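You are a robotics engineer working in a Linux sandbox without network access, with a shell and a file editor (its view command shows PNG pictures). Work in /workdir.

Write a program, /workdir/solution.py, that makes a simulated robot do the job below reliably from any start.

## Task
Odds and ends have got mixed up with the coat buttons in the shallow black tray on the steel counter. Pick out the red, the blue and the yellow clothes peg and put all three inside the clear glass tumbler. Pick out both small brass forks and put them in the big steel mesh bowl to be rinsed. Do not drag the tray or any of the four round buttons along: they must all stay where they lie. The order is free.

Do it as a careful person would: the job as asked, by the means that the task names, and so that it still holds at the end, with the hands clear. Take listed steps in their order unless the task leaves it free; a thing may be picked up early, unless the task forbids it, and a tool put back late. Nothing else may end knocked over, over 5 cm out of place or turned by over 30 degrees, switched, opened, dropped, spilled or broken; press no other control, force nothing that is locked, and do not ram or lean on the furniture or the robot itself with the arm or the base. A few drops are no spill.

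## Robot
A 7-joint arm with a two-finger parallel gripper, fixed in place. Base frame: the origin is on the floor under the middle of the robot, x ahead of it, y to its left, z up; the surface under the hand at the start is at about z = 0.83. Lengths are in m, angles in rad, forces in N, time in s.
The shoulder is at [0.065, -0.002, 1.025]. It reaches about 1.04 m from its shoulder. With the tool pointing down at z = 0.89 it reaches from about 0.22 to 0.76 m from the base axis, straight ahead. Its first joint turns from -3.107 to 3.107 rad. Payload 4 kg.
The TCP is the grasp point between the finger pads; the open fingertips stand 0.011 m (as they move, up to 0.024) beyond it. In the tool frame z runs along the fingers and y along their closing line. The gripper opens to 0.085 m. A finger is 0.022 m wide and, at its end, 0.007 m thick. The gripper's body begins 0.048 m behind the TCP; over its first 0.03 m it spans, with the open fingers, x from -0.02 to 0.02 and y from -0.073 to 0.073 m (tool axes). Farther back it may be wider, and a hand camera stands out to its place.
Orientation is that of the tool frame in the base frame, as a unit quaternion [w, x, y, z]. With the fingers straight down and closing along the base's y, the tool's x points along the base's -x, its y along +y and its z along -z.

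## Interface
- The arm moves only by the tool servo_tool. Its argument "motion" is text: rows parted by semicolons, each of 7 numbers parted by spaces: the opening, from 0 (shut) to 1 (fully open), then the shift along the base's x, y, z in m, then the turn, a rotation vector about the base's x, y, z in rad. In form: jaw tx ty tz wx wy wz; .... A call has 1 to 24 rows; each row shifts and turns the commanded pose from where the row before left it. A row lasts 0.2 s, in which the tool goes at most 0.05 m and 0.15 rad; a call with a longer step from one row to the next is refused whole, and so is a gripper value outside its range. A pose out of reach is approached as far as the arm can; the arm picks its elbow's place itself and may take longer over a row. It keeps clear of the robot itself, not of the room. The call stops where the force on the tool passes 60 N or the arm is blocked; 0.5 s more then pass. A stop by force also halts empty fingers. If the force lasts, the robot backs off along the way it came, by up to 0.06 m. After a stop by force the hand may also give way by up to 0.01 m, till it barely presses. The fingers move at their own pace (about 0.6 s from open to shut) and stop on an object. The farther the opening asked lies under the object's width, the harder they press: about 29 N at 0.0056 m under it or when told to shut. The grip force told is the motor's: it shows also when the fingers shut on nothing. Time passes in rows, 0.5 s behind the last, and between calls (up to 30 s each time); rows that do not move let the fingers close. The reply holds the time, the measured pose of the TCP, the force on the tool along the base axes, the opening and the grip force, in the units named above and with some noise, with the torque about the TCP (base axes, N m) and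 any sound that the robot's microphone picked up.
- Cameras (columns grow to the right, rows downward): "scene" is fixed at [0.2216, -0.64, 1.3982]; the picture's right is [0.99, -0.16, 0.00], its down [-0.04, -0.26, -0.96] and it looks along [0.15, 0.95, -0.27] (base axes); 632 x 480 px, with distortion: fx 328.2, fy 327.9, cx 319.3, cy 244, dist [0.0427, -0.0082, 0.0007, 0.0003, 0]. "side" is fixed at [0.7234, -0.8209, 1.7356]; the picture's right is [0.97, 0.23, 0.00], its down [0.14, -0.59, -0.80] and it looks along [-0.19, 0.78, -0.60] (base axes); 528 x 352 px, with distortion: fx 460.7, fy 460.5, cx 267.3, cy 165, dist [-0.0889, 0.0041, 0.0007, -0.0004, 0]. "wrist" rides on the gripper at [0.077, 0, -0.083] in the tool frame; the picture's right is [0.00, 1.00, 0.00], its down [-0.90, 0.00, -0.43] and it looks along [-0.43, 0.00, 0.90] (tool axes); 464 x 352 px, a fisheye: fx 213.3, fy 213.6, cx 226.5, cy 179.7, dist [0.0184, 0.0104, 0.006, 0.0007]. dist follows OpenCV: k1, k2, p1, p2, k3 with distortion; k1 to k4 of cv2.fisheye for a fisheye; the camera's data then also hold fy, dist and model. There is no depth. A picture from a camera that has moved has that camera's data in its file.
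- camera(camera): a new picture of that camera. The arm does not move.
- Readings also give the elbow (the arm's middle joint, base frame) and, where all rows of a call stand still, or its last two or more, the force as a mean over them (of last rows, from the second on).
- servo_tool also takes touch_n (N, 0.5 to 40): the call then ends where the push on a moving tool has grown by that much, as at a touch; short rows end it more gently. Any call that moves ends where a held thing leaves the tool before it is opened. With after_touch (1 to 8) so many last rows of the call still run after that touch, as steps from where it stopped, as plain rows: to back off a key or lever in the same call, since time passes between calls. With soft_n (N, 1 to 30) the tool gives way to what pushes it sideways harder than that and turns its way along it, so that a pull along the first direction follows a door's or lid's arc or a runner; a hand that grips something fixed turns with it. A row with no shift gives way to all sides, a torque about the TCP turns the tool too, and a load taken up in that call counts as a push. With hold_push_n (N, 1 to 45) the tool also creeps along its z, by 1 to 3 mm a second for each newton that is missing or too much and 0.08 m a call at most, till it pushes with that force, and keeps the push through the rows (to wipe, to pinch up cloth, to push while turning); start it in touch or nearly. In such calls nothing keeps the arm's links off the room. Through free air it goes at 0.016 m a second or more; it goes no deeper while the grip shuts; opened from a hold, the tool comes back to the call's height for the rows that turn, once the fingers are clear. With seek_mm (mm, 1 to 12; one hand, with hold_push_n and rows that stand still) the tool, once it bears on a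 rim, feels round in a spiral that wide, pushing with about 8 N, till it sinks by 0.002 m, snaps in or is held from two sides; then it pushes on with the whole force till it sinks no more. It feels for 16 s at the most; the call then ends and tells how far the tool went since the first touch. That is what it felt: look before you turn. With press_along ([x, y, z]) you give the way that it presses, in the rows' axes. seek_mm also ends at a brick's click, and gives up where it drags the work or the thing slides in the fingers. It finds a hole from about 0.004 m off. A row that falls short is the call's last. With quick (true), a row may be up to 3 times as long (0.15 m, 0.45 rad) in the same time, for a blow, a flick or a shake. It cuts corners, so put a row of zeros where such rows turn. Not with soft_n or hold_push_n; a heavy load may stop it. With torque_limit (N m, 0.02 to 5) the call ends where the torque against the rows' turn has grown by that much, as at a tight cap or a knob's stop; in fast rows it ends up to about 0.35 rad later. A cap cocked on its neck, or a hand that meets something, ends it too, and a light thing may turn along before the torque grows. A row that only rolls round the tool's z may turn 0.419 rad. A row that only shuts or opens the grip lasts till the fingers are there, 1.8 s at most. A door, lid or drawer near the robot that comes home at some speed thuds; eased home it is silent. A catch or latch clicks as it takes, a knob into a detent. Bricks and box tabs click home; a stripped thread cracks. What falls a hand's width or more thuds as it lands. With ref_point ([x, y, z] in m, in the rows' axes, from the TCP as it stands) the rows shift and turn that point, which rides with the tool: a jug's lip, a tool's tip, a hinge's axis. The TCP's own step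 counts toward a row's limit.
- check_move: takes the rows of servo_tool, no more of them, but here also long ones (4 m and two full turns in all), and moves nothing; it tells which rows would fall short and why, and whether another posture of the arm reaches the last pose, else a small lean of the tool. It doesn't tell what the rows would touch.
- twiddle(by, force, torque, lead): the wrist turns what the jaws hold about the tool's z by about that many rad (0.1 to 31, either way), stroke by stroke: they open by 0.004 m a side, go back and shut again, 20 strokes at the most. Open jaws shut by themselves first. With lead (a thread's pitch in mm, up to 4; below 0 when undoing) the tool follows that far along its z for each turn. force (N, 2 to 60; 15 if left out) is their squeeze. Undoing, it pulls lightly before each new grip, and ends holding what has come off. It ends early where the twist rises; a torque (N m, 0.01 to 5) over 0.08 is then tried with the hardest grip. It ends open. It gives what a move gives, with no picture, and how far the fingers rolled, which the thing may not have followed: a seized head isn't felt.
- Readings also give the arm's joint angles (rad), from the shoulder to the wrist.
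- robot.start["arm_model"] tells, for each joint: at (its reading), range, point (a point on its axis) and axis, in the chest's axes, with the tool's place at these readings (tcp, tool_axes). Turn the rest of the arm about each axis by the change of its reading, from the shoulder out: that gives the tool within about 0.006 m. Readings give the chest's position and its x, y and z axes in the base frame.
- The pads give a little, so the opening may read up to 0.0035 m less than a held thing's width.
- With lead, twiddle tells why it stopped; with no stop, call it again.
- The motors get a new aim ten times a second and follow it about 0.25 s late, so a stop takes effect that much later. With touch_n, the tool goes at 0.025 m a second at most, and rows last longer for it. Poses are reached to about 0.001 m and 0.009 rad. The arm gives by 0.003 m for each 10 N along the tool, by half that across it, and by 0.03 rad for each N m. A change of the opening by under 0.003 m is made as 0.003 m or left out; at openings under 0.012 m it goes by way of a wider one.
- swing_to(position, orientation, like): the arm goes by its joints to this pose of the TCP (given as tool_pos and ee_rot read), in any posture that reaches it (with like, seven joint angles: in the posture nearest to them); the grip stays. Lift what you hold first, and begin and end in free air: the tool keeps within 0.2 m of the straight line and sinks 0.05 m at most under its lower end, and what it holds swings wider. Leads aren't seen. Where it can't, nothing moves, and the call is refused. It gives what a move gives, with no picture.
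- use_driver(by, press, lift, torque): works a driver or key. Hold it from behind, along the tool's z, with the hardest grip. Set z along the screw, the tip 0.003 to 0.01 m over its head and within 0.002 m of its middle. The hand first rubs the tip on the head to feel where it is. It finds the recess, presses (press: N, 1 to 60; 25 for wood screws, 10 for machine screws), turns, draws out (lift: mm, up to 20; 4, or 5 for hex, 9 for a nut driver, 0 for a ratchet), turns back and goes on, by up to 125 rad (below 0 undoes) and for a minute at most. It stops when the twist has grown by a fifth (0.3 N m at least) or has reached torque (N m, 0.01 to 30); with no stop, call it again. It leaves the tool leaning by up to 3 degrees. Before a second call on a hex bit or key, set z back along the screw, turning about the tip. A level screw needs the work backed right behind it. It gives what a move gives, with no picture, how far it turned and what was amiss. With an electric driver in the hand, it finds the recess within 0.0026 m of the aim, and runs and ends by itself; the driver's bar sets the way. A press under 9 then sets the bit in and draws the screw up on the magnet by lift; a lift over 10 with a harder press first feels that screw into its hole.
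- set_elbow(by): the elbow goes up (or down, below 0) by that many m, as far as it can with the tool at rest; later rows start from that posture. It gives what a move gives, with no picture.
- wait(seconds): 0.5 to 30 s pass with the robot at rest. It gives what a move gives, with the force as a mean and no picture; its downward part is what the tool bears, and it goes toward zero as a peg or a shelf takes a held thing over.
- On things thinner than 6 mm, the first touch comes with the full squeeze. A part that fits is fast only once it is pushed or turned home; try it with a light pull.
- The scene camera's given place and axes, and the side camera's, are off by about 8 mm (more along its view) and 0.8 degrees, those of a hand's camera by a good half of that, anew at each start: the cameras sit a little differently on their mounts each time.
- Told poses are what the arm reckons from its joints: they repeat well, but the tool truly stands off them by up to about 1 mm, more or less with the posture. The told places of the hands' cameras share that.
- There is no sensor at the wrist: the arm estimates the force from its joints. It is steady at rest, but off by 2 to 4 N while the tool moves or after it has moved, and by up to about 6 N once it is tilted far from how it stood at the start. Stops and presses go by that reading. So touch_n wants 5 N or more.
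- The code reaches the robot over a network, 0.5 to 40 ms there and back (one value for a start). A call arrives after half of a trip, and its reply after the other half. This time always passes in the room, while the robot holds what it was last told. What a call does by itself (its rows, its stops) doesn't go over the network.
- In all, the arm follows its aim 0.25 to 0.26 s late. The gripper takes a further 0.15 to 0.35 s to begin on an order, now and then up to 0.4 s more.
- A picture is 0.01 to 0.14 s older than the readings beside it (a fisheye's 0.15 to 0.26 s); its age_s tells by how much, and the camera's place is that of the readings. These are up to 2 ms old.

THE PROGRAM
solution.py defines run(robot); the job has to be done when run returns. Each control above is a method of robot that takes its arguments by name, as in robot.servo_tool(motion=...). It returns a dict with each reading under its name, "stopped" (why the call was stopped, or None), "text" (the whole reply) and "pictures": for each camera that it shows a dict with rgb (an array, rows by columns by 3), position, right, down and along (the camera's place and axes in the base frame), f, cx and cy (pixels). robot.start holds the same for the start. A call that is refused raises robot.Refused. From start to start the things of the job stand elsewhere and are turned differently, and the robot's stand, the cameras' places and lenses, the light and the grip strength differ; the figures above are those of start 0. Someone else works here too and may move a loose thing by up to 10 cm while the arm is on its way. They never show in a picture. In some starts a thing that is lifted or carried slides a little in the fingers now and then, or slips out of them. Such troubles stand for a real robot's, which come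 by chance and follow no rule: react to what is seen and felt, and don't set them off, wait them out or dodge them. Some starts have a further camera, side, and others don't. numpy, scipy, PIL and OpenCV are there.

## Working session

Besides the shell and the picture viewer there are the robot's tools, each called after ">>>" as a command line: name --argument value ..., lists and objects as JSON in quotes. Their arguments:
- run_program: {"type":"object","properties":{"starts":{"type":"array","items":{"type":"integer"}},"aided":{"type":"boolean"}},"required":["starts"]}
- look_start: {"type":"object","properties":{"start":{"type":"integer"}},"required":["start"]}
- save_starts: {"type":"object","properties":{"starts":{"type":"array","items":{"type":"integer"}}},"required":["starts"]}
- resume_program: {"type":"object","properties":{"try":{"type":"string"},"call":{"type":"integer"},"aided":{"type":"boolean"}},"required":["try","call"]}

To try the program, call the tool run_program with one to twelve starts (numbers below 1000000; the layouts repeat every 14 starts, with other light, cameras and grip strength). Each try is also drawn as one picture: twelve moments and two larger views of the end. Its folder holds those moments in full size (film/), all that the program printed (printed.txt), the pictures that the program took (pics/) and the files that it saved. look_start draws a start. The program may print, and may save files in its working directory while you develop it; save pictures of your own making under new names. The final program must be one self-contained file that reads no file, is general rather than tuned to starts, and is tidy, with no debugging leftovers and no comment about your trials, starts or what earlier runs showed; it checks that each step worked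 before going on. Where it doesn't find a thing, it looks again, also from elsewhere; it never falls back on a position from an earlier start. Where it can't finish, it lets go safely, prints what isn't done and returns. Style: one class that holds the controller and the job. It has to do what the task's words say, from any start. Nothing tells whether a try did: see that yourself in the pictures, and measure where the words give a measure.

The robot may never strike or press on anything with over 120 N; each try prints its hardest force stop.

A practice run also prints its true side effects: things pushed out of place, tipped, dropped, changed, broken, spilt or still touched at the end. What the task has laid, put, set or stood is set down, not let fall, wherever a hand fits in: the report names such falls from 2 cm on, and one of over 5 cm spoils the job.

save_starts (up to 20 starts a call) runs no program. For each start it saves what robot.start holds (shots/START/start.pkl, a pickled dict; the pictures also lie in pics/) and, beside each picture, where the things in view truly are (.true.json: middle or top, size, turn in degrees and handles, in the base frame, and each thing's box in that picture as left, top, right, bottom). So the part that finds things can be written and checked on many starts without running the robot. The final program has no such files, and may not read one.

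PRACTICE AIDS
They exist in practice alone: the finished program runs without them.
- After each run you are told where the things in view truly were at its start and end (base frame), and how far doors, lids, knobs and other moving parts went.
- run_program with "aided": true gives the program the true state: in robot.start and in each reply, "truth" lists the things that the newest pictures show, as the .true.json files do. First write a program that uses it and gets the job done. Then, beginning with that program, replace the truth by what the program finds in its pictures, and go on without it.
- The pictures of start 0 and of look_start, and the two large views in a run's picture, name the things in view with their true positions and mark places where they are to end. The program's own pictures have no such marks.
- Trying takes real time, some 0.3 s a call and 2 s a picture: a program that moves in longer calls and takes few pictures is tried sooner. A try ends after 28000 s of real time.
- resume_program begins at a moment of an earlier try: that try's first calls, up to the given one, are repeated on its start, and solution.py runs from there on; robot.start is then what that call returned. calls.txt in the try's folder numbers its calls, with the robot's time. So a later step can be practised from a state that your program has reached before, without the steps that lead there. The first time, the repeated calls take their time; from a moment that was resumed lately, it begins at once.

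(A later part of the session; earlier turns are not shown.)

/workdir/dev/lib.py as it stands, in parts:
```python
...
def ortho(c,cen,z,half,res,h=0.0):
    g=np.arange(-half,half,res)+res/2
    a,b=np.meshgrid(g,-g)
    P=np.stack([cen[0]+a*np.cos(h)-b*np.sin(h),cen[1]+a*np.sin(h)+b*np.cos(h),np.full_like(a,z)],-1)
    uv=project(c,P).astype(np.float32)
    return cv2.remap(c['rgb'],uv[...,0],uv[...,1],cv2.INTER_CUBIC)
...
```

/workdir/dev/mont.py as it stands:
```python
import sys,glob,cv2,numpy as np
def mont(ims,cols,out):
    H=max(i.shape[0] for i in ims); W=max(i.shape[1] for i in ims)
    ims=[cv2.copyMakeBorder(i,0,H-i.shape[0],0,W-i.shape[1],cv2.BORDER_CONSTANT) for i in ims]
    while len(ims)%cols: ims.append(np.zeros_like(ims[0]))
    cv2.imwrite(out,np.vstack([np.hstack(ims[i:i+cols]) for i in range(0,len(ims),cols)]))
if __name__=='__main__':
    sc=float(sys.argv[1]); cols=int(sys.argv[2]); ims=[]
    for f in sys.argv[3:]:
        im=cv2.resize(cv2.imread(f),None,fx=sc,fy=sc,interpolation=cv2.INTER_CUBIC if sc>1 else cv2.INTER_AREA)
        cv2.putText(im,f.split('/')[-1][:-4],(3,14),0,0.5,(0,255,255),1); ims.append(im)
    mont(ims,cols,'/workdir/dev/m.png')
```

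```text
truly, at the start (base frame, m): red clothes peg middle [0.404, -0.345, 0.839], turned -90.0 degrees; glass tumbler middle [0.517, -0.633, 0.885], turned -10.0 degrees; blue clothes peg middle [0.41, -0.441, 0.839], turned 0.0 degrees; yellow clothes peg middle [0.57, -0.346, 0.839], turned 0.0 degrees; brass fruit fork middle [0.575, -0.425, 0.836], turned -60.0 degrees; mesh rinsing bowl middle [0.465, -0.1, 0.893], turned -90.0 degrees; brass fruit fork middle [0.49, -0.385, 0.836], turned -90.0 degrees; grey coat button middle [0.375, -0.39, 0.837], turned -90.0 degrees; white coat button middle [0.455, -0.335, 0.837], turned -90.0 degrees; brown coat button middle [0.525, -0.435, 0.837], turned -90.0 degrees; green coat button middle [0.61, -0.385, 0.837], turned -90.0 degrees; small brown pot lid middle [0.71, -0.09, 1.072], turned -90.0 degrees; white stew pot lid middle [0.625, 0.24, 1.026], turned -85.0 degrees; small brown pot middle [0.71, -0.09, 1.006], turned -90.0 degrees; steel plate middle [0.71, -0.09, 0.961], turned -90.0 degrees; white stew pot middle [0.625, 0.24, 0.948], turned -85.0 degrees
truly, at the end (base frame, m): red clothes peg middle [0.404, -0.345, 0.839], turned -90.0 degrees; glass tumbler middle [0.517, -0.633, 0.885], turned -10.0 degrees; blue clothes peg middle [0.41, -0.441, 0.839], turned 0.0 degrees; yellow clothes peg middle [0.57, -0.346, 0.839], turned 0.0 degrees; brass fruit fork middle [0.575, -0.425, 0.836], turned -60.0 degrees; mesh rinsing bowl middle [0.465, -0.1, 0.893], turned -90.0 degrees; brass fruit fork middle [0.49, -0.385, 0.836], turned -90.0 degrees; grey coat button middle [0.375, -0.39, 0.837], turned -90.0 degrees; white coat button middle [0.455, -0.335, 0.837], turned -90.0 degrees; brown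 coat button middle [0.525, -0.435, 0.837], turned -90.0 degrees; green coat button middle [0.61, -0.385, 0.837], turned -90.0 degrees; dish soap block middle [0.49, -0.74, 0.848], turned -90.0 degrees; soap dish middle [0.49, -0.74, 0.838], turned -90.0 degrees; gold noodle pot lid middle [0.68, -0.71, 0.931], turned -70.0 degrees; gold noodle pot middle [0.68, -0.71, 0.873], turned -70.0 degrees; blue clothes peg one arm middle [0.409, -0.429, 0.839], turned to -0.0 degrees (shut 0.0, open 24.0)
truly, parts that move: red clothes peg one arm turns from 0 (shut) to 24 (open) degrees: -0 at the start, -0 to -0 on the way, -0 at the end; blue clothes peg one arm turns from 0 (shut) to 24 (open) degrees: -0 at the start, -0 to -0 on the way, -0 at the end; yellow clothes peg one arm turns from 0 (shut) to 24 (open) degrees: -0 at the start, -0 to -0 on the way, -0 at the end
ik [-1.05  0.34  0.    1.46 -0.41  1.15  1.18] True
swing 8.4 [0.4152, -0.3849, 1.0717] F [0.1, 3.5, 0.8] w 0.0853 0.0 q [-1.025, 0.337, 0.026, 1.457, -0.419, 1.155, 1.187] None []
mv 9.1 [0.4153, -0.3847, 1.072] F [0.1, 3.4, 0.7] w 0.0853 0.1 q [-1.025, 0.335, 0.026, 1.457, -0.419, 1.155, 1.187] None ['mean force: [0.09, 3.48, 0.73]']
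   err [ 0.      0.0003 -0.0002] [-0.003  0.003  0.003]
mv 11.9 [0.4867, -0.3796, 1.0002] F [0.0, 1.1, 1.2] w 0.0853 0.0 q [-0.513, 0.614, 0.367, 1.176, -0.178, 1.306, -0.374] None []
   err [ 0.0005  0.0001 -0.0004] [-0.002  0.001 -0.   ]
mv 15.2 [0.394, -0.4037, 0.956] F [0.4, 2.0, 0.4] w 0.0853 0.0 q [-1.752, 0.761, -0.749, 1.583, -0.374, 0.939, 1.742] None []
   err [ 0.     -0.0002 -0.0009] [ 0.002 -0.002 -0.   ]
mv 17.4 [0.4591, -0.3582, 1.0246] F [0.3, 1.4, 2.6] w 0.0853 0.1 q [-1.115, 0.674, -0.602, 1.087, 0.188, 1.492, 1.649] None []
   err [-0.0002 -0.     -0.0003] [ 0.     0.001 -0.002]
mv 19.7 [0.4054, -0.1846, 1.0943] F [0.1, 2.2, 1.2] w 0.0853 0.1 q [-1.199, -0.002, -0.534, 1.766, -0.237, 1.108, 0.742] None []
   err [-0.0006  0.0004 -0.0014] [-0.002  0.001 -0.002]
mv 22.4 [0.3844, -0.5651, 1.0576] F [-0.7, 1.8, 0.8] w 0.0853 0.1 q [-1.429, 0.749, -0.368, 0.894, -0.241, 1.337, 1.213] None []
   err [-0.0004 -0.0001 -0.002 ] [ 0.003 -0.     0.003]
mv 24.2 [0.4874, -0.6145, 0.9911] F [1.0, -0.2, 3.1] w 0.0853 0.1 q [-1.077, 0.855, -0.089, 0.813, -0.14, 1.086, 0.504] None []
   err [-0.0003 -0.0002 -0.0011] [-0.001 -0.    -0.002]
mv 24.9 [0.4872, -0.6143, 0.9908] F [0.6, 1.7, 2.8] w 0.0853 0.1 q [-1.079, 0.855, -0.089, 0.815, -0.14, 1.084, 0.506] None ['mean force: [0.57, 1.71, 2.78]']

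start 10: the program ran to its end; ended at 23 s after 18 calls; force stops 0; side effects: none; picture: runs/007_start10/film.png
truly, at the start (base frame, m): red clothes peg middle [0.459, 0.112, 0.839], turned -45.0 degrees; glass tumbler middle [0.627, -0.096, 0.885], turned -7.0 degrees; blue clothes peg middle [0.531, 0.049, 0.839], turned 45.0 degrees; yellow clothes peg middle [0.577, 0.229, 0.839], turned 45.0 degrees; brass fruit fork middle [0.636, 0.177, 0.836], turned -15.0 degrees; mesh rinsing bowl middle [0.329, 0.329, 0.893], turned -45.0 degrees; brass fruit fork middle [0.548, 0.145, 0.836], turned -45.0 degrees; grey coat button middle [0.47, 0.06, 0.837], turned -45.0 degrees; white coat button middle [0.488, 0.156, 0.837], turned -45.0 degrees; brown coat button middle [0.608, 0.135, 0.837], turned -45.0 degrees; green coat button middle [0.633, 0.23, 0.837], turned -45.0 degrees; red clothes peg one arm middle [0.466, 0.122, 0.839], turned to -0.0 degrees (shut 0.0, open 24.0); blue clothes peg one arm middle [0.522, 0.056, 0.839], turned to -0.0 degrees (shut 0.0, open 24.0); baking tray middle [0.548, 0.145, 0.842], turned 45.0 degrees; roasted sesame jar middle [0.679, 0.403, 1.182], turned -57.0 degrees; yellow clothes peg one arm middle [0.568, 0.237, 0.839], turned to -0.0 degrees (shut 0.0, open 24.0)
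truly, at the end (base frame, m): red clothes peg middle [0.459, 0.112, 0.839], turned -45.0 degrees; glass tumbler middle [0.699, -0.038, 0.885], turned -8.0 degrees; blue clothes peg middle [0.531, 0.049, 0.839], turned 45.0 degrees; yellow clothes peg middle [0.577, 0.229, 0.839], turned 45.0 degrees; brass fruit fork middle [0.636, 0.177, 0.836], turned -15.0 degrees; mesh rinsing bowl middle [0.329, 0.329, 0.893], turned -45.0 degrees; brass fruit fork middle [0.548, 0.145, 0.836], turned -45.0 degrees; grey coat button middle [0.47, 0.06, 0.837], turned -45.0 degrees; white coat button middle [0.488, 0.156, 0.837], turned -45.0 degrees; brown coat button middle [0.608, 0.135, 0.837], turned -45.0 degrees; green coat button middle [0.633, 0.23, 0.837], turned -45.0 degrees; blue clothes peg one arm middle [0.522, 0.056, 0.839], turned to -0.0 degrees (shut 0.0, open 24.0); pink scouring wad middle [0.752, -0.231, 0.858]; dish soap block middle [0.799, -0.106, 0.848], turned -45.0 degrees; soap dish middle [0.799, -0.106, 0.838], turned -45.0 degrees; baking tray middle [0.548, 0.145, 0.842], turned 45.0 degrees
truly, parts that move: red clothes peg one arm turns from 0 (shut) to 24 (open) degrees: -0 at the start, -0 to -0 on the way, -0 at the end; blue clothes peg one arm turns from 0 (shut) to 24 (open) degrees: -0 at the start, -0 to -0 on the way, -0 at the end; yellow clothes peg one arm turns from 0 (shut) to 24 (open) degrees: -0 at the start, -0 to -0 on the way, -0 at the end
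ik [-0.01  0.1   0.    1.76 -0.37  0.99  0.95] True
swing 6.0 [0.4954, 0.0921, 1.0727] F [-0.4, 2.1, 0.8] w 0.0852 0.1 q [0.016, 0.098, 0.021, 1.766, -0.368, 0.991, 0.946] None []
mv 6.8 [0.4953, 0.0921, 1.0727] F [-0.4, 2.1, 0.7] w 0.0852 0.0 q [0.016, 0.098, 0.021, 1.766, -0.368, 0.99, 0.948] None ['mean force: [-0.44, 2.1, 0.74]']
   err [ 0.0002 -0.0002  0.0005] [-0.    -0.002 -0.002]
mv 9.6 [0.5411, 0.1461, 1.0] F [0.8, 1.2, -0.4] w 0.0852 0.1 q [0.513, 0.454, 0.283, 1.435, -0.068, 1.201, -0.679] None []
   err [-0.0005 -0.0001 -0.0006] [-0.003 -0.    -0.004]
mv 13.3 [0.4928, 0.0647, 0.9564] F [-0.3, 2.0, 0.0] w 0.0852 0.1 q [-1.016, 0.567, -0.902, 2.023, -0.569, 0.642, 1.812] None []
   err [-0.0004  0.0005 -0.0005] [-0.002 -0.001 -0.004]
mv 15.5 [0.5073, 0.1428, 1.0241] F [0.5, 2.5, -0.3] w 0.0852 0.1 q [-0.23, 0.494, -0.682, 1.412, 0.14, 1.314, 1.407] None []
   err [ 0.      0.0004 -0.0008] [-0.003 -0.    -0.004]
mv 17.9 [0.347, 0.228, 1.0939] F [-1.2, 2.9, -1.2] w 0.0852 0.0 q [-0.202, -0.133, -0.702, 1.852, -0.204, 1.061, 0.346] None []
   err [-0.0002  0.0008 -0.0018] [-0.    -0.001 -0.002]
mv 20.6 [0.6011, -0.0563, 1.0581] F [-0.9, 1.9, 0.2] w 0.0852 0.1 q [-0.576, 0.41, -0.312, 1.457, -0.38, 1.065, 1.23] None []
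   err [ 0.0002  0.0002 -0.0015] [-0.005 -0.001 -0.007]
mv 22.4 [0.5932, -0.1024, 0.9914] F [-0.7, 2.4, -0.1] w 0.0852 0.1 q [-0.391, 0.361, -0.105, 1.698, -0.262, 0.712, 0.677] None []
   err [ 0.0001  0.001  -0.0008] [-0.002 -0.002 -0.001]
mv 23.2 [0.5932, -0.1023, 0.9915] F [-0.6, 2.4, -0.1] w 0.0852 0.0 q [-0.389, 0.361, -0.105, 1.698, -0.262, 0.714, 0.679] None ['mean force: [-0.65, 2.37, -0.08]']

start 11: the program ran to its end; ended at 22 s after 18 calls; force stops 0; side effects: none; picture: runs/007_start11/film.png
truly, at the start (base frame, m): red clothes peg middle [0.494, 0.077, 0.839], turned -45.0 degrees; glass tumbler middle [0.697, -0.053, 0.885], turned -161.0 degrees; blue clothes peg middle [0.567, 0.013, 0.839], turned 45.0 degrees; yellow clothes peg middle [0.613, 0.194, 0.839], turned 45.0 degrees; brass fruit fork middle [0.672, 0.142, 0.836], turned -15.0 degrees; mesh rinsing bowl middle [0.364, 0.294, 0.893], turned -45.0 degrees; brass fruit fork middle [0.583, 0.11, 0.836], turned -45.0 degrees; grey coat button middle [0.506, 0.025, 0.837], turned -45.0 degrees; white coat button middle [0.523, 0.12, 0.837], turned -45.0 degrees; brown coat button middle [0.643, 0.099, 0.837], turned -45.0 degrees; green coat button middle [0.668, 0.195, 0.837], turned -45.0 degrees; red clothes peg one arm middle [0.502, 0.087, 0.839], turned to -0.0 degrees (shut 0.0, open 24.0); blue clothes peg one arm middle [0.557, 0.021, 0.839], turned to -0.0 degrees (shut 0.0, open 24.0); baking tray middle [0.583, 0.11, 0.842], turned 45.0 degrees; yellow clothes peg one arm middle [0.603, 0.201, 0.839], turned to -0.0 degrees (shut 0.0, open 24.0)
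truly, at the end (base frame, m): red clothes peg middle [0.494, 0.077, 0.839], turned -45.0 degrees; glass tumbler middle [0.697, -0.053, 0.885], turned -161.0 degrees; blue clothes peg middle [0.567, 0.013, 0.839], turned 45.0 degrees; yellow clothes peg middle [0.613, 0.194, 0.839], turned 45.0 degrees; brass fruit fork middle [0.672, 0.142, 0.836], turned -15.0 degrees; mesh rinsing bowl middle [0.364, 0.294, 0.893], turned -45.0 degrees; brass fruit fork middle [0.583, 0.11, 0.836], turned -45.0 degrees; grey coat button middle [0.506, 0.025, 0.837], turned -45.0 degrees; white coat button middle [0.523, 0.12, 0.837], turned -45.0 degrees; brown coat button middle [0.643, 0.099, 0.837], turned -45.0 degrees; green coat button middle [0.668, 0.195, 0.837], turned -45.0 degrees; blue clothes peg one arm middle [0.557, 0.021, 0.839], turned to -0.0 degrees (shut 0.0, open 24.0); dish soap block middle [0.834, -0.141, 0.848], turned -45.0 degrees; soap dish middle [0.834, -0.141, 0.838], turned -45.0 degrees; baking tray middle [0.583, 0.11, 0.842], turned 45.0 degrees; red clothes peg one arm middle [0.502, 0.087, 0.839], turned to -0.0 degrees (shut 0.0, open 24.0)
truly, parts that move: red clothes peg one arm turns from 0 (shut) to 24 (open) degrees: -0 at the start, -0 to -0 on the way, -0 at the end; blue clothes peg one arm turns from 0 (shut) to 24 (open) degrees: -0 at the start, -0 to -0 on the way, -0 at the end; yellow clothes peg one arm turns from 0 (shut) to 24 (open) degrees: -0 at the start, -0 to -0 on the way, -0 at the end
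ik [-0.1   0.19  0.    1.66 -0.39  1.04  1.04] True
swing 5.1 [0.5311, 0.0563, 1.0728] F [-1.5, 0.5, 0.4] w 0.085 0.2 q [-0.122, 0.185, -0.026, 1.662, -0.386, 1.037, 1.033] None []
mv 5.9 [0.531, 0.0563, 1.0726] F [-1.5, 0.5, 0.3] w 0.085 0.0 q [-0.122, 0.185, -0.026, 1.663, -0.384, 1.037, 1.033] None ['mean force: [-1.47, 0.5, 0.37]']
   err [-0.0001 -0.      0.0004] [ 0.002 -0.003 -0.001]
mv 8.7 [0.5768, 0.1107, 1.0001] F [-0.7, 0.7, -0.2] w 0.085 0.1 q [0.37, 0.51, 0.213, 1.335, -0.054, 1.237, -0.604] None []
   err [-0.0008  0.0005 -0.0005] [-0.002  0.004  0.003]
mv 12.2 [0.5288, 0.0278, 0.9562] F [-0.2, 1.3, 1.3] w 0.085 0.0 q [-1.063, 0.702, -0.976, 1.871, -0.333, 0.695, 1.639] None []
   err [-0.0004 -0.0004 -0.0007] [ 0.004 -0.003 -0.003]
mv 14.4 [0.5426, 0.1066, 1.0241] F [-0.3, -0.1, 0.6] w 0.085 0.1 q [-0.325, 0.586, -0.771, 1.304, 0.227, 1.375, 1.431] None []
   err [-0.0007  0.0002 -0.0008] [ 0.002 -0.004 -0.007]
mv 16.8 [0.3833, 0.1913, 1.0941] F [-0.3, -0.3, 0.5] w 0.085 0.0 q [-0.401, -0.089, -0.749, 1.822, -0.23, 1.077, 0.504] None []
   err [ 0.0001  0.0001 -0.0016] [-0.001  0.001 -0.004]
mv 19.3 [0.6367, -0.0921, 1.0582] F [-2.1, 0.1, 1.3] w 0.085 0.1 q [-0.682, 0.55, -0.482, 1.272, -0.234, 1.126, 1.157] None []
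   err [-0.0002  0.0004 -0.0014] [-0.001  0.002  0.003]
mv 20.9 [0.6639, -0.0613, 0.9901] F [-0.9, -0.4, 1.1] w 0.085 0.0 q [-0.339, 0.506, -0.218, 1.48, -0.103, 0.77, 0.49] None []
   err [ 0.0004  0.0008 -0.0021] [-0.001  0.001 -0.002]
mv 21.7 [0.6639, -0.0615, 0.9902] F [-1.0, -0.4, 1.4] w 0.085 0.1 q [-0.339, 0.506, -0.218, 1.48, -0.103, 0.77, 0.492] None ['mean force: [-1.06, -0.37, 1.4]']

start 12: the program ran to its end; ended at 23 s after 18 calls; force stops 0; side effects: none; picture: runs/007_start12/film.png
truly, at the start (base frame, m): red clothes peg middle [0.494, 0.077, 0.839], turned -45.0 degrees; glass tumbler middle [0.721, -0.081, 0.885], turned -24.0 degrees; blue clothes peg middle [0.567, 0.013, 0.839], turned 45.0 degrees; yellow clothes peg middle [0.613, 0.194, 0.839], turned 45.0 degrees; brass fruit fork middle [0.672, 0.142, 0.836], turned -15.0 degrees; mesh rinsing bowl middle [0.364, 0.294, 0.893], turned -45.0 degrees; brass fruit fork middle [0.583, 0.11, 0.836], turned -45.0 degrees; grey coat button middle [0.506, 0.025, 0.837], turned -45.0 degrees; white coat button middle [0.523, 0.12, 0.837], turned -45.0 degrees; brown coat button middle [0.643, 0.099, 0.837], turned -45.0 degrees; green coat button middle [0.668, 0.195, 0.837], turned -45.0 degrees; red clothes peg one arm middle [0.502, 0.087, 0.839], turned to -0.0 degrees (shut 0.0, open 24.0); blue clothes peg one arm middle [0.557, 0.021, 0.839], turned to -0.0 degrees (shut 0.0, open 24.0); baking tray middle [0.583, 0.11, 0.842], turned 45.0 degrees; yellow clothes peg one arm middle [0.603, 0.201, 0.839], turned to -0.0 degrees (shut 0.0, open 24.0)
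truly, at the end (base frame, m): red clothes peg middle [0.494, 0.077, 0.839], turned -45.0 degrees; glass tumbler middle [0.721, -0.081, 0.885], turned -24.0 degrees; blue clothes peg middle [0.567, 0.013, 0.839], turned 45.0 degrees; yellow clothes peg middle [0.613, 0.194, 0.839], turned 45.0 degrees; brass fruit fork middle [0.672, 0.142, 0.836], turned -15.0 degrees; mesh rinsing bowl middle [0.364, 0.294, 0.893], turned -45.0 degrees; brass fruit fork middle [0.583, 0.11, 0.836], turned -45.0 degrees; grey coat button middle [0.506, 0.025, 0.837], turned -45.0 degrees; white coat button middle [0.523, 0.12, 0.837], turned -45.0 degrees; brown coat button middle [0.643, 0.099, 0.837], turned -45.0 degrees; green coat button middle [0.668, 0.195, 0.837], turned -45.0 degrees; dish soap block middle [0.834, -0.141, 0.848], turned -45.0 degrees; soap dish middle [0.834, -0.141, 0.838], turned -45.0 degrees; blue clothes peg one arm middle [0.557, 0.021, 0.839], turned to -0.0 degrees (shut 0.0, open 24.0); pink scouring wad middle [0.787, -0.267, 0.858]; baking tray middle [0.583, 0.11, 0.842], turned 45.0 degrees
truly, parts that move: red clothes peg one arm turns from 0 (shut) to 24 (open) degrees: -0 at the start, -0 to -0 on the way, -0 at the end; blue clothes peg one arm turns from 0 (shut) to 24 (open) degrees: -0 at the start, -0 to -0 on the way, -0 at the end; yellow clothes peg one arm turns from 0 (shut) to 24 (open) degrees: -0 at the start, -0 to -0 on the way, -0 at the end
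ik [-0.1   0.19  0.    1.66 -0.39  1.04  1.04] True
swing 6.2 [0.5311, 0.0558, 1.0721] F [0.7, -0.2, 0.4] w 0.0851 0.0 q [-0.108, 0.188, -0.009, 1.66, -0.389, 1.042, 1.04] None []
mv 6.9 [0.531, 0.0561, 1.0725] F [1.1, -0.1, 0.6] w 0.0851 0.1 q [-0.108, 0.187, -0.009, 1.66, -0.389, 1.042, 1.04] None ['mean force: [1.02, -0.03, 0.51]']
   err [-0.0001 -0.0002  0.0003] [0.002 0.001 0.001]
mv 9.8 [0.5772, 0.1106, 1.0006] F [0.7, 0.4, -0.5] w 0.0851 0.0 q [0.375, 0.51, 0.229, 1.335, -0.065, 1.239, -0.593] None []
   err [-0.0004  0.0004 -0.    ] [0.001 0.003 0.003]
mv 13.3 [0.5291, 0.0278, 0.956] F [0.6, -1.9, 0.7] w 0.0851 0.0 q [-1.058, 0.7, -0.972, 1.868, -0.333, 0.698, 1.641] None []
   err [-0.0001 -0.0004 -0.0009] [ 0.    -0.004  0.001]
mv 15.4 [0.5431, 0.1065, 1.0244] F [0.1, -0.4, -1.9] w 0.0851 0.1 q [-0.321, 0.586, -0.77, 1.302, 0.227, 1.379, 1.431] None []
   err [-0.0002  0.0001 -0.0005] [-0.001 -0.004 -0.006]
mv 17.8 [0.3832, 0.192, 1.0941] F [1.4, -0.2, -0.4] w 0.0851 0.0 q [-0.394, -0.093, -0.74, 1.826, -0.232, 1.07, 0.506] None []
   err [ 0.      0.0008 -0.0016] [-0.001 -0.004 -0.004]
mv 20.4 [0.6365, -0.0924, 1.0574] F [1.5, -1.4, -0.6] w 0.0851 0.1 q [-0.686, 0.546, -0.487, 1.279, -0.229, 1.119, 1.15] None []
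   err [-0.0004  0.0001 -0.0022] [-0.005 -0.002 -0.003]
mv 21.9 [0.6873, -0.0886, 0.9907] F [0.7, 1.1, 0.2] w 0.0851 0.0 q [-0.358, 0.562, -0.204, 1.382, -0.096, 0.808, 0.496] None []
   err [ 0.      0.0007 -0.0015] [-0.005 -0.003 -0.004]
mv 22.7 [0.687, -0.0886, 0.991] F [0.7, 1.6, 0.0] w 0.0851 0.1 q [-0.358, 0.562, -0.206, 1.382, -0.096, 0.808, 0.497] None ['mean force: [0.71, 1.41, 0.12]']
```

```bash
cd /workdir; python3 dev/mont.py 1.0 4 $(for s in 0 2 3 4 5 6 7 8 9 10 11 12; do ls runs/007_start$s/pics/*wrist.png | tail -1; done); python3 - <<'EOF'
import pickle
L=pickle.load(open('/workdir/runs/007_start10/log.pkl','rb'))
for tag,p,po,T in L: print(tag,po[0],[t['centre'] for t in T if 'tumbler' in t['name']])
EOF
```

```text
start [0.3628 0.0989 1.2074] [[0.627, -0.096, 0.885]]
over [0.4953 0.0921 1.0727] [[0.627, -0.096, 0.885]]
fix [0.4953 0.0921 1.0727] [[0.627, -0.096, 0.885]]
fix [0.4953 0.0921 1.0727] [[0.627, -0.096, 0.885]]
c1 [0.5411 0.1461 1.    ] [[0.627, -0.096, 0.885]]
c2 [0.4928 0.0647 0.9564] [[0.627, -0.096, 0.885]]
c3 [0.5073 0.1428 1.0241] [[0.627, -0.096, 0.885]]
bowl [0.347  0.228  1.0939] [[0.627, -0.096, 0.885]]
side [ 0.6011 -0.0563  1.0581] [[0.627, -0.096, 0.885]]
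top [ 0.5932 -0.1024  0.9914] [[0.683, -0.051, 0.885]]
```

View /workdir/dev/m.png

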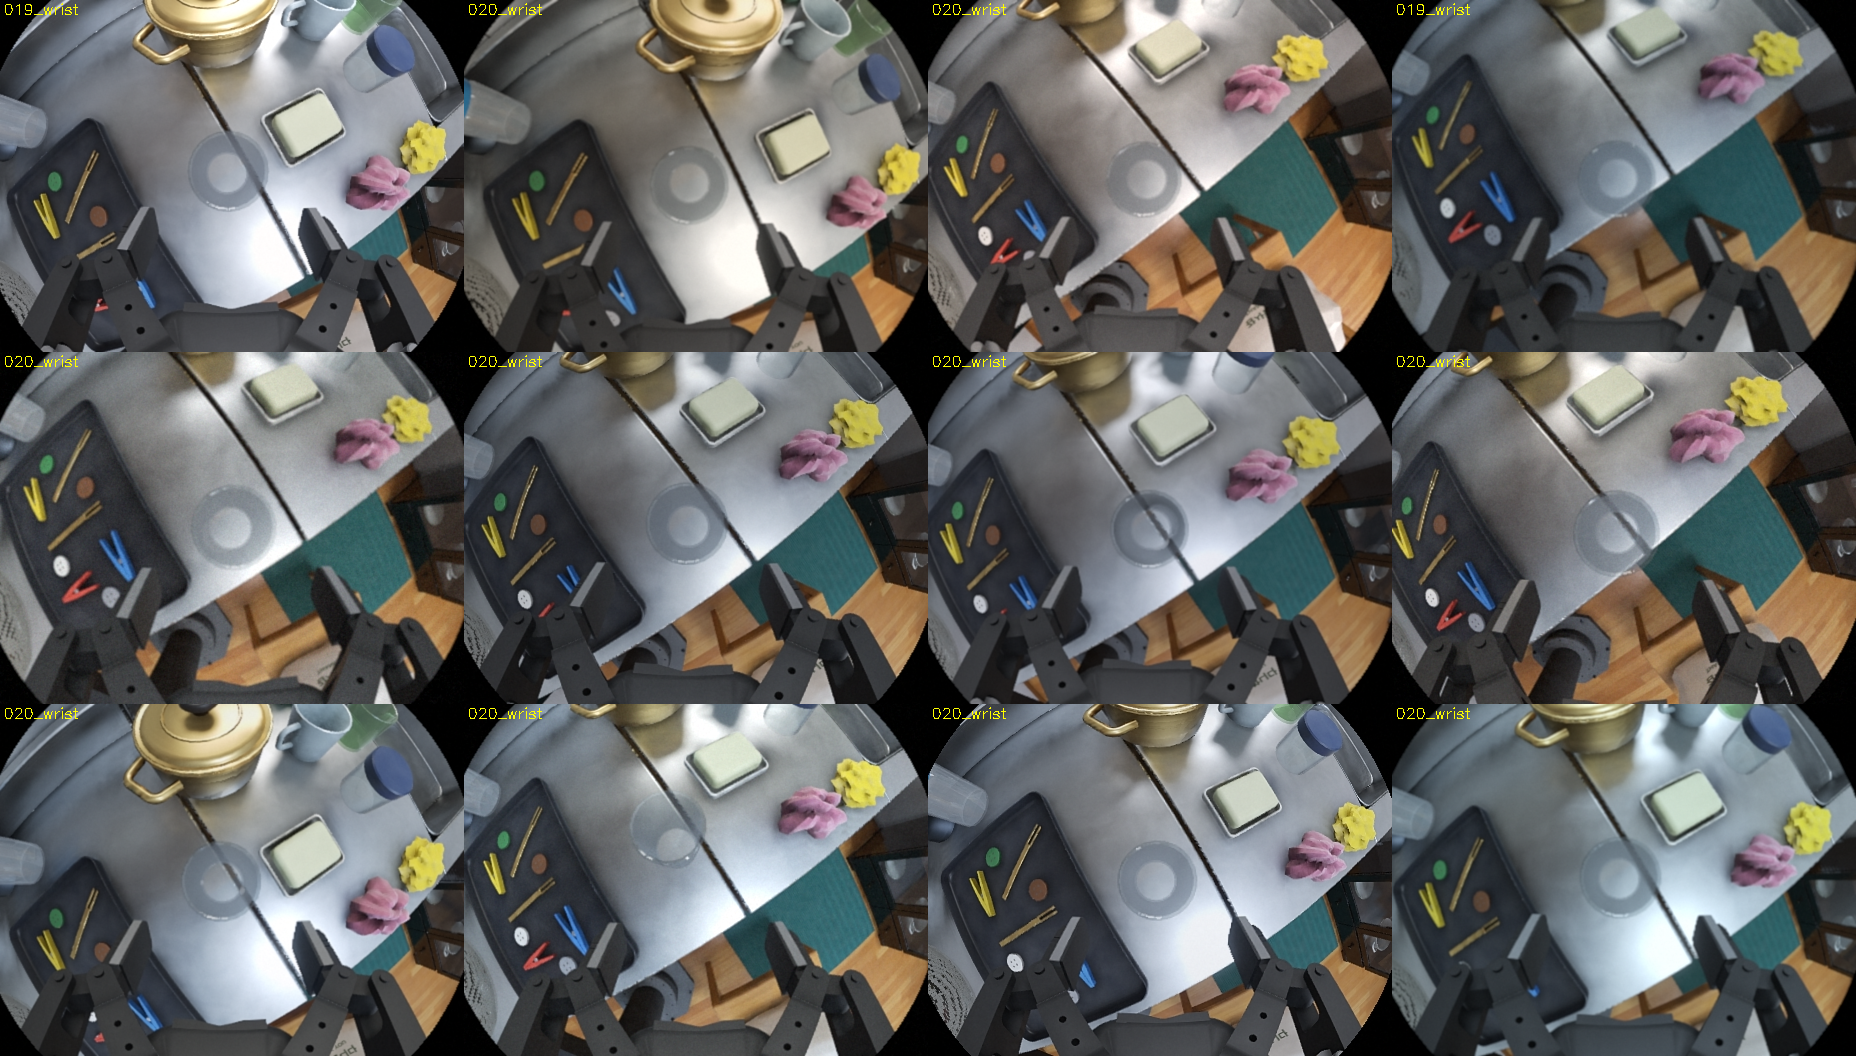

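```bash
cd /workdir
cd dev; cat > data.py <<'EOF'
import pickle,glob,numpy as np
S=[0,2,3,4,5,6,7,8,9,10,11,12]
def load(s):
    L=pickle.load(open(f'/workdir/runs/007_start{s}/log.pkl','rb'))
    T={}
    for t in L[0][3]:
        n=t['name']; T[n if n not in T else n+'2']=t
    h=np.radians(T['blue clothes peg']['yaw']); u=np.array([np.cos(h),np.sin(h),0]); v=np.array([-u[1],u[0],0])
    c=np.array(T['blue clothes peg']['centre'])+0.08*u+0.056*v
    return L,T,c,h
EOF
cat > t4.py <<'EOF'
from lib import *
from data import *
from mont import mont
ims=[]
for s in S:
    L,T,c,h=load(s)
    W={t:p['wrist'] for t,p,_,_ in L if 'wrist' in p}
    for t in ['over','c2']:
        ims.append(ortho(W[t],c,0.838,0.18,0.0012,h)[30:-30,:,::-1])
mont(ims,6,'m.png')
EOF
python3 t4.py
```

```text
(no output)
```

View /workdir/dev/m.png

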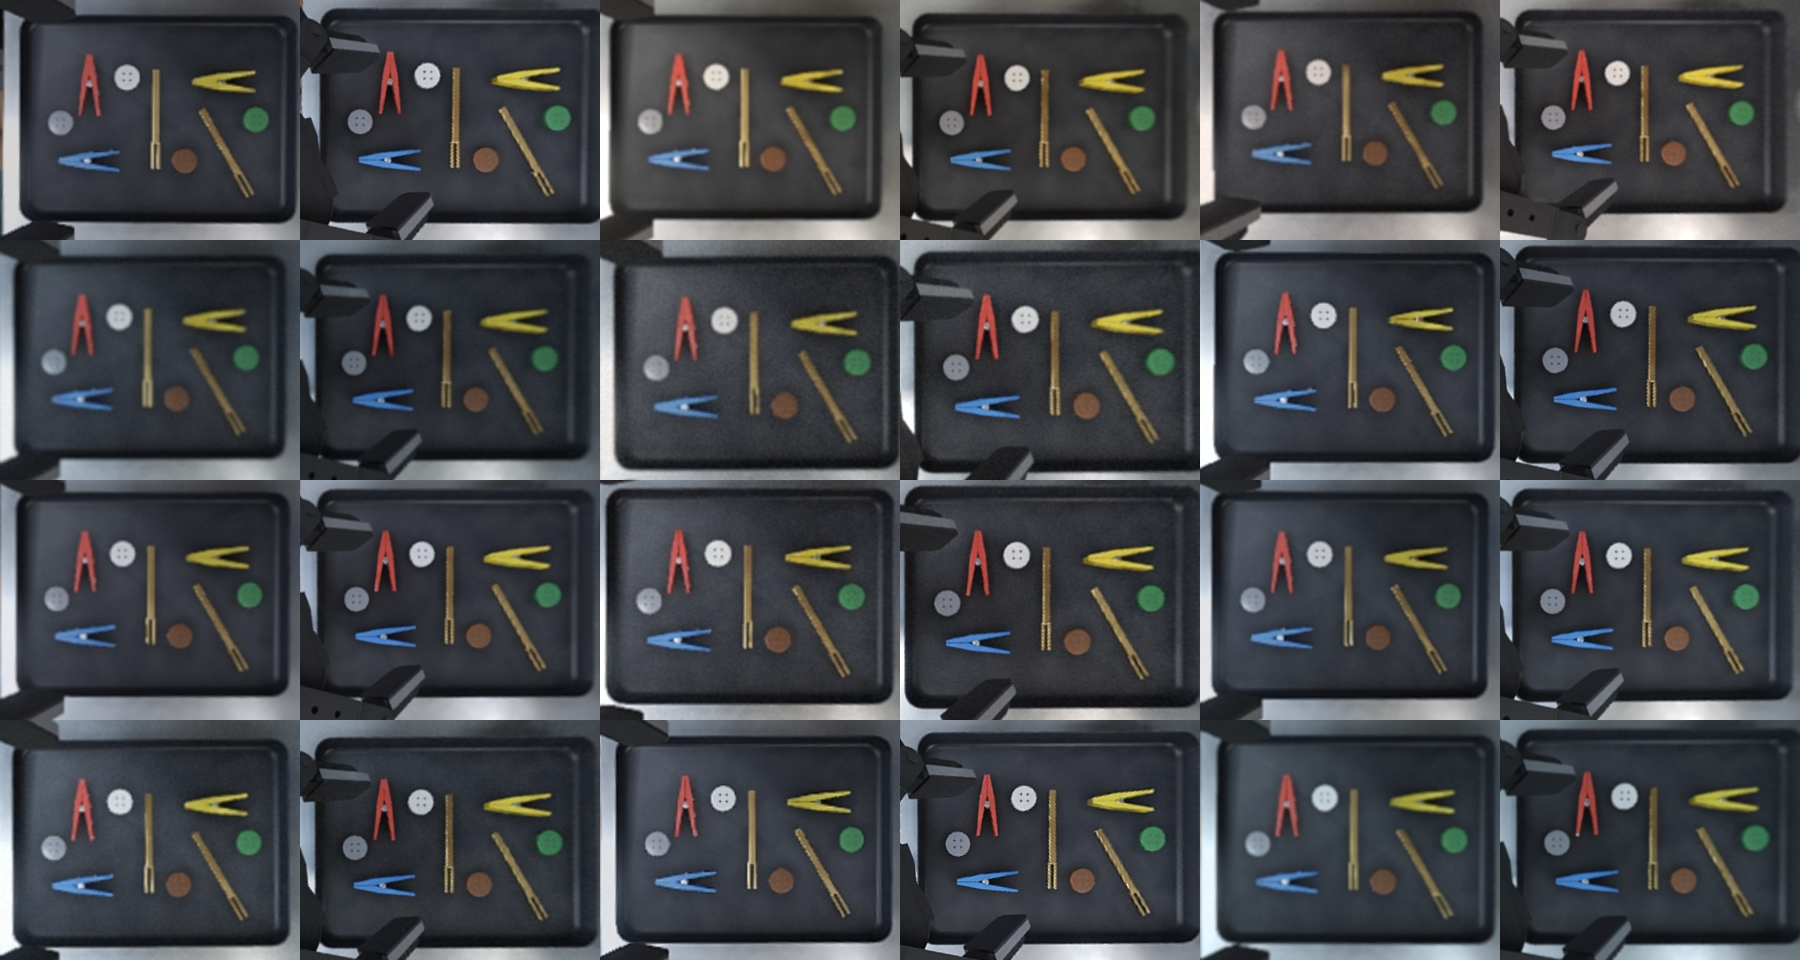

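```bash
cd /workdir/dev; cat > t5.py <<'EOF'
from lib import *
from data import *
def wb(rgb):
    f=rgb.astype(np.float32); px=f.reshape(-1,3); px=px[(px.max(1)<235)&(px.min(1)>60)]
    g=np.ones(3)
    for tol in (0.3,0.2,0.12):
        q=px*g; sel=(q.max(1)-q.min(1))<tol*q.max(1)
        m=np.median(px[sel]/px[sel].mean(1,keepdims=True),0); g=1/m
    return np.clip(f*g,0,255).astype(np.float32),g
res={}
for s in S:
    L,T,c,h=load(s); gs=[]
    for t,p,_,_ in L:
        if 'wrist' not in p or t not in('over','c1','c2','c3'): continue
        w=dict(p['wrist']); w['rgb'],g=wb(w['rgb']); gs.append(g.round(2))
        o=ortho(w,c,0.838,0.15,0.001,h); hsv=cv2.cvtColor(np.clip(o,0,255)/255,cv2.COLOR_RGB2HSV)
        m=(hsv[...,2]>0.36).astype(np.uint8); m[:45]=0; m[-45:]=0
        n,lab,st,ce=cv2.connectedComponentsWithStats(m)
        for i in range(1,n):
            if st[i,4]<200: continue
            a,b=(ce[i][0]-150)*.001,(150-ce[i][1])*.001
            P=c[:2]+[a*np.cos(h)-b*np.sin(h),a*np.sin(h)+b*np.cos(h)]
            k=min(T,key=lambda k:np.linalg.norm(np.array(T[k]['centre'][:2])-P)+(1 if 'arm' in k or 'tray' in k else 0))
            if np.linalg.norm(np.array(T[k]['centre'][:2])-P)>0.02: continue
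            x=hsv[lab==i].copy(); x[:,0]=(x[:,0]+30)%360-30
            res.setdefault(k.rstrip('2'),[]).append(np.r_[np.percentile(x[:,0],[10,50,90]),np.percentile(x[:,1],[10,50]),np.median(x[:,2])])
        res.setdefault('tray',[]).append(np.r_[0,0,0,np.percentile(hsv[60:-60,20:-20,1][m[60:-60,20:-20]==0],[50,90]),np.median(hsv[60:-60,...,2])])
    print(s,gs[0],gs[2])
np.set_printoptions(precision=2,suppress=True)
for k,v in res.items(): v=np.array(v); print(k,len(v),v.min(0),v.max(0))
EOF
python3 t5.py
```

```text
0 [1.03 1.01 0.96] [1.04 1.01 0.96]
2 [0.98 0.99 1.03] [0.97 0.99 1.04]
3 [0.98 1.   1.02] [0.98 1.   1.02]
4 [1.07 0.99 0.95] [1.06 0.99 0.96]
5 [1.02 1.   0.98] [1.02 1.   0.98]
6 [1.05 1.   0.95] [1.05 1.   0.95]
7 [1.04 1.01 0.95] [1.04 1.01 0.95]
8 [1.02 1.   0.97] [1.02 1.   0.98]
9 [1.06 1.   0.95] [1.05 1.   0.95]
10 [1.06 0.99 0.95] [1.05 0.99 0.96]
11 [1.05 1.   0.95] [1.05 1.   0.95]
12 [1.09 0.98 0.93] [1.09 0.98 0.93]
red clothes peg 45 [-3.15  2.24  3.49  0.01  0.03  0.45] [ 21.5  230.25 256.46   0.55   0.62   0.71]
white coat button 36 [-20.27  14.82  27.87   0.01   0.01   0.67] [ 27.7   33.49 318.21   0.06   0.1    0.93]
brass fruit fork 96 [31.37 35.5  37.22  0.22  0.32  0.4 ] [39.96 41.9  43.51  0.39  0.46  0.71]
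yellow clothes peg 48 [45.39 47.78 48.78  0.47  0.56  0.57] [49.54 51.25 52.22  0.61  0.68  0.77]
green coat button 48 [124.53 127.72 130.17   0.32   0.4    0.4 ] [136.32 137.77 139.26   0.44   0.46   0.54]
grey coat button 30 [217.87 228.85 237.34   0.01   0.02   0.44] [239.95 262.09 304.62   0.07   0.08   0.64]
blue clothes peg 37 [209.07 210.61 213.6    0.31   0.4    0.57] [213.22 214.91 217.09   0.53   0.59   0.72]
brown coat button 48 [18.7  20.54 21.83  0.32  0.42  0.38] [20.49 21.78 23.74  0.42  0.5   0.5 ]
tray 48 [0.   0.   0.   0.05 0.1  0.19] [0.   0.   0.   0.12 0.25 0.32]
```

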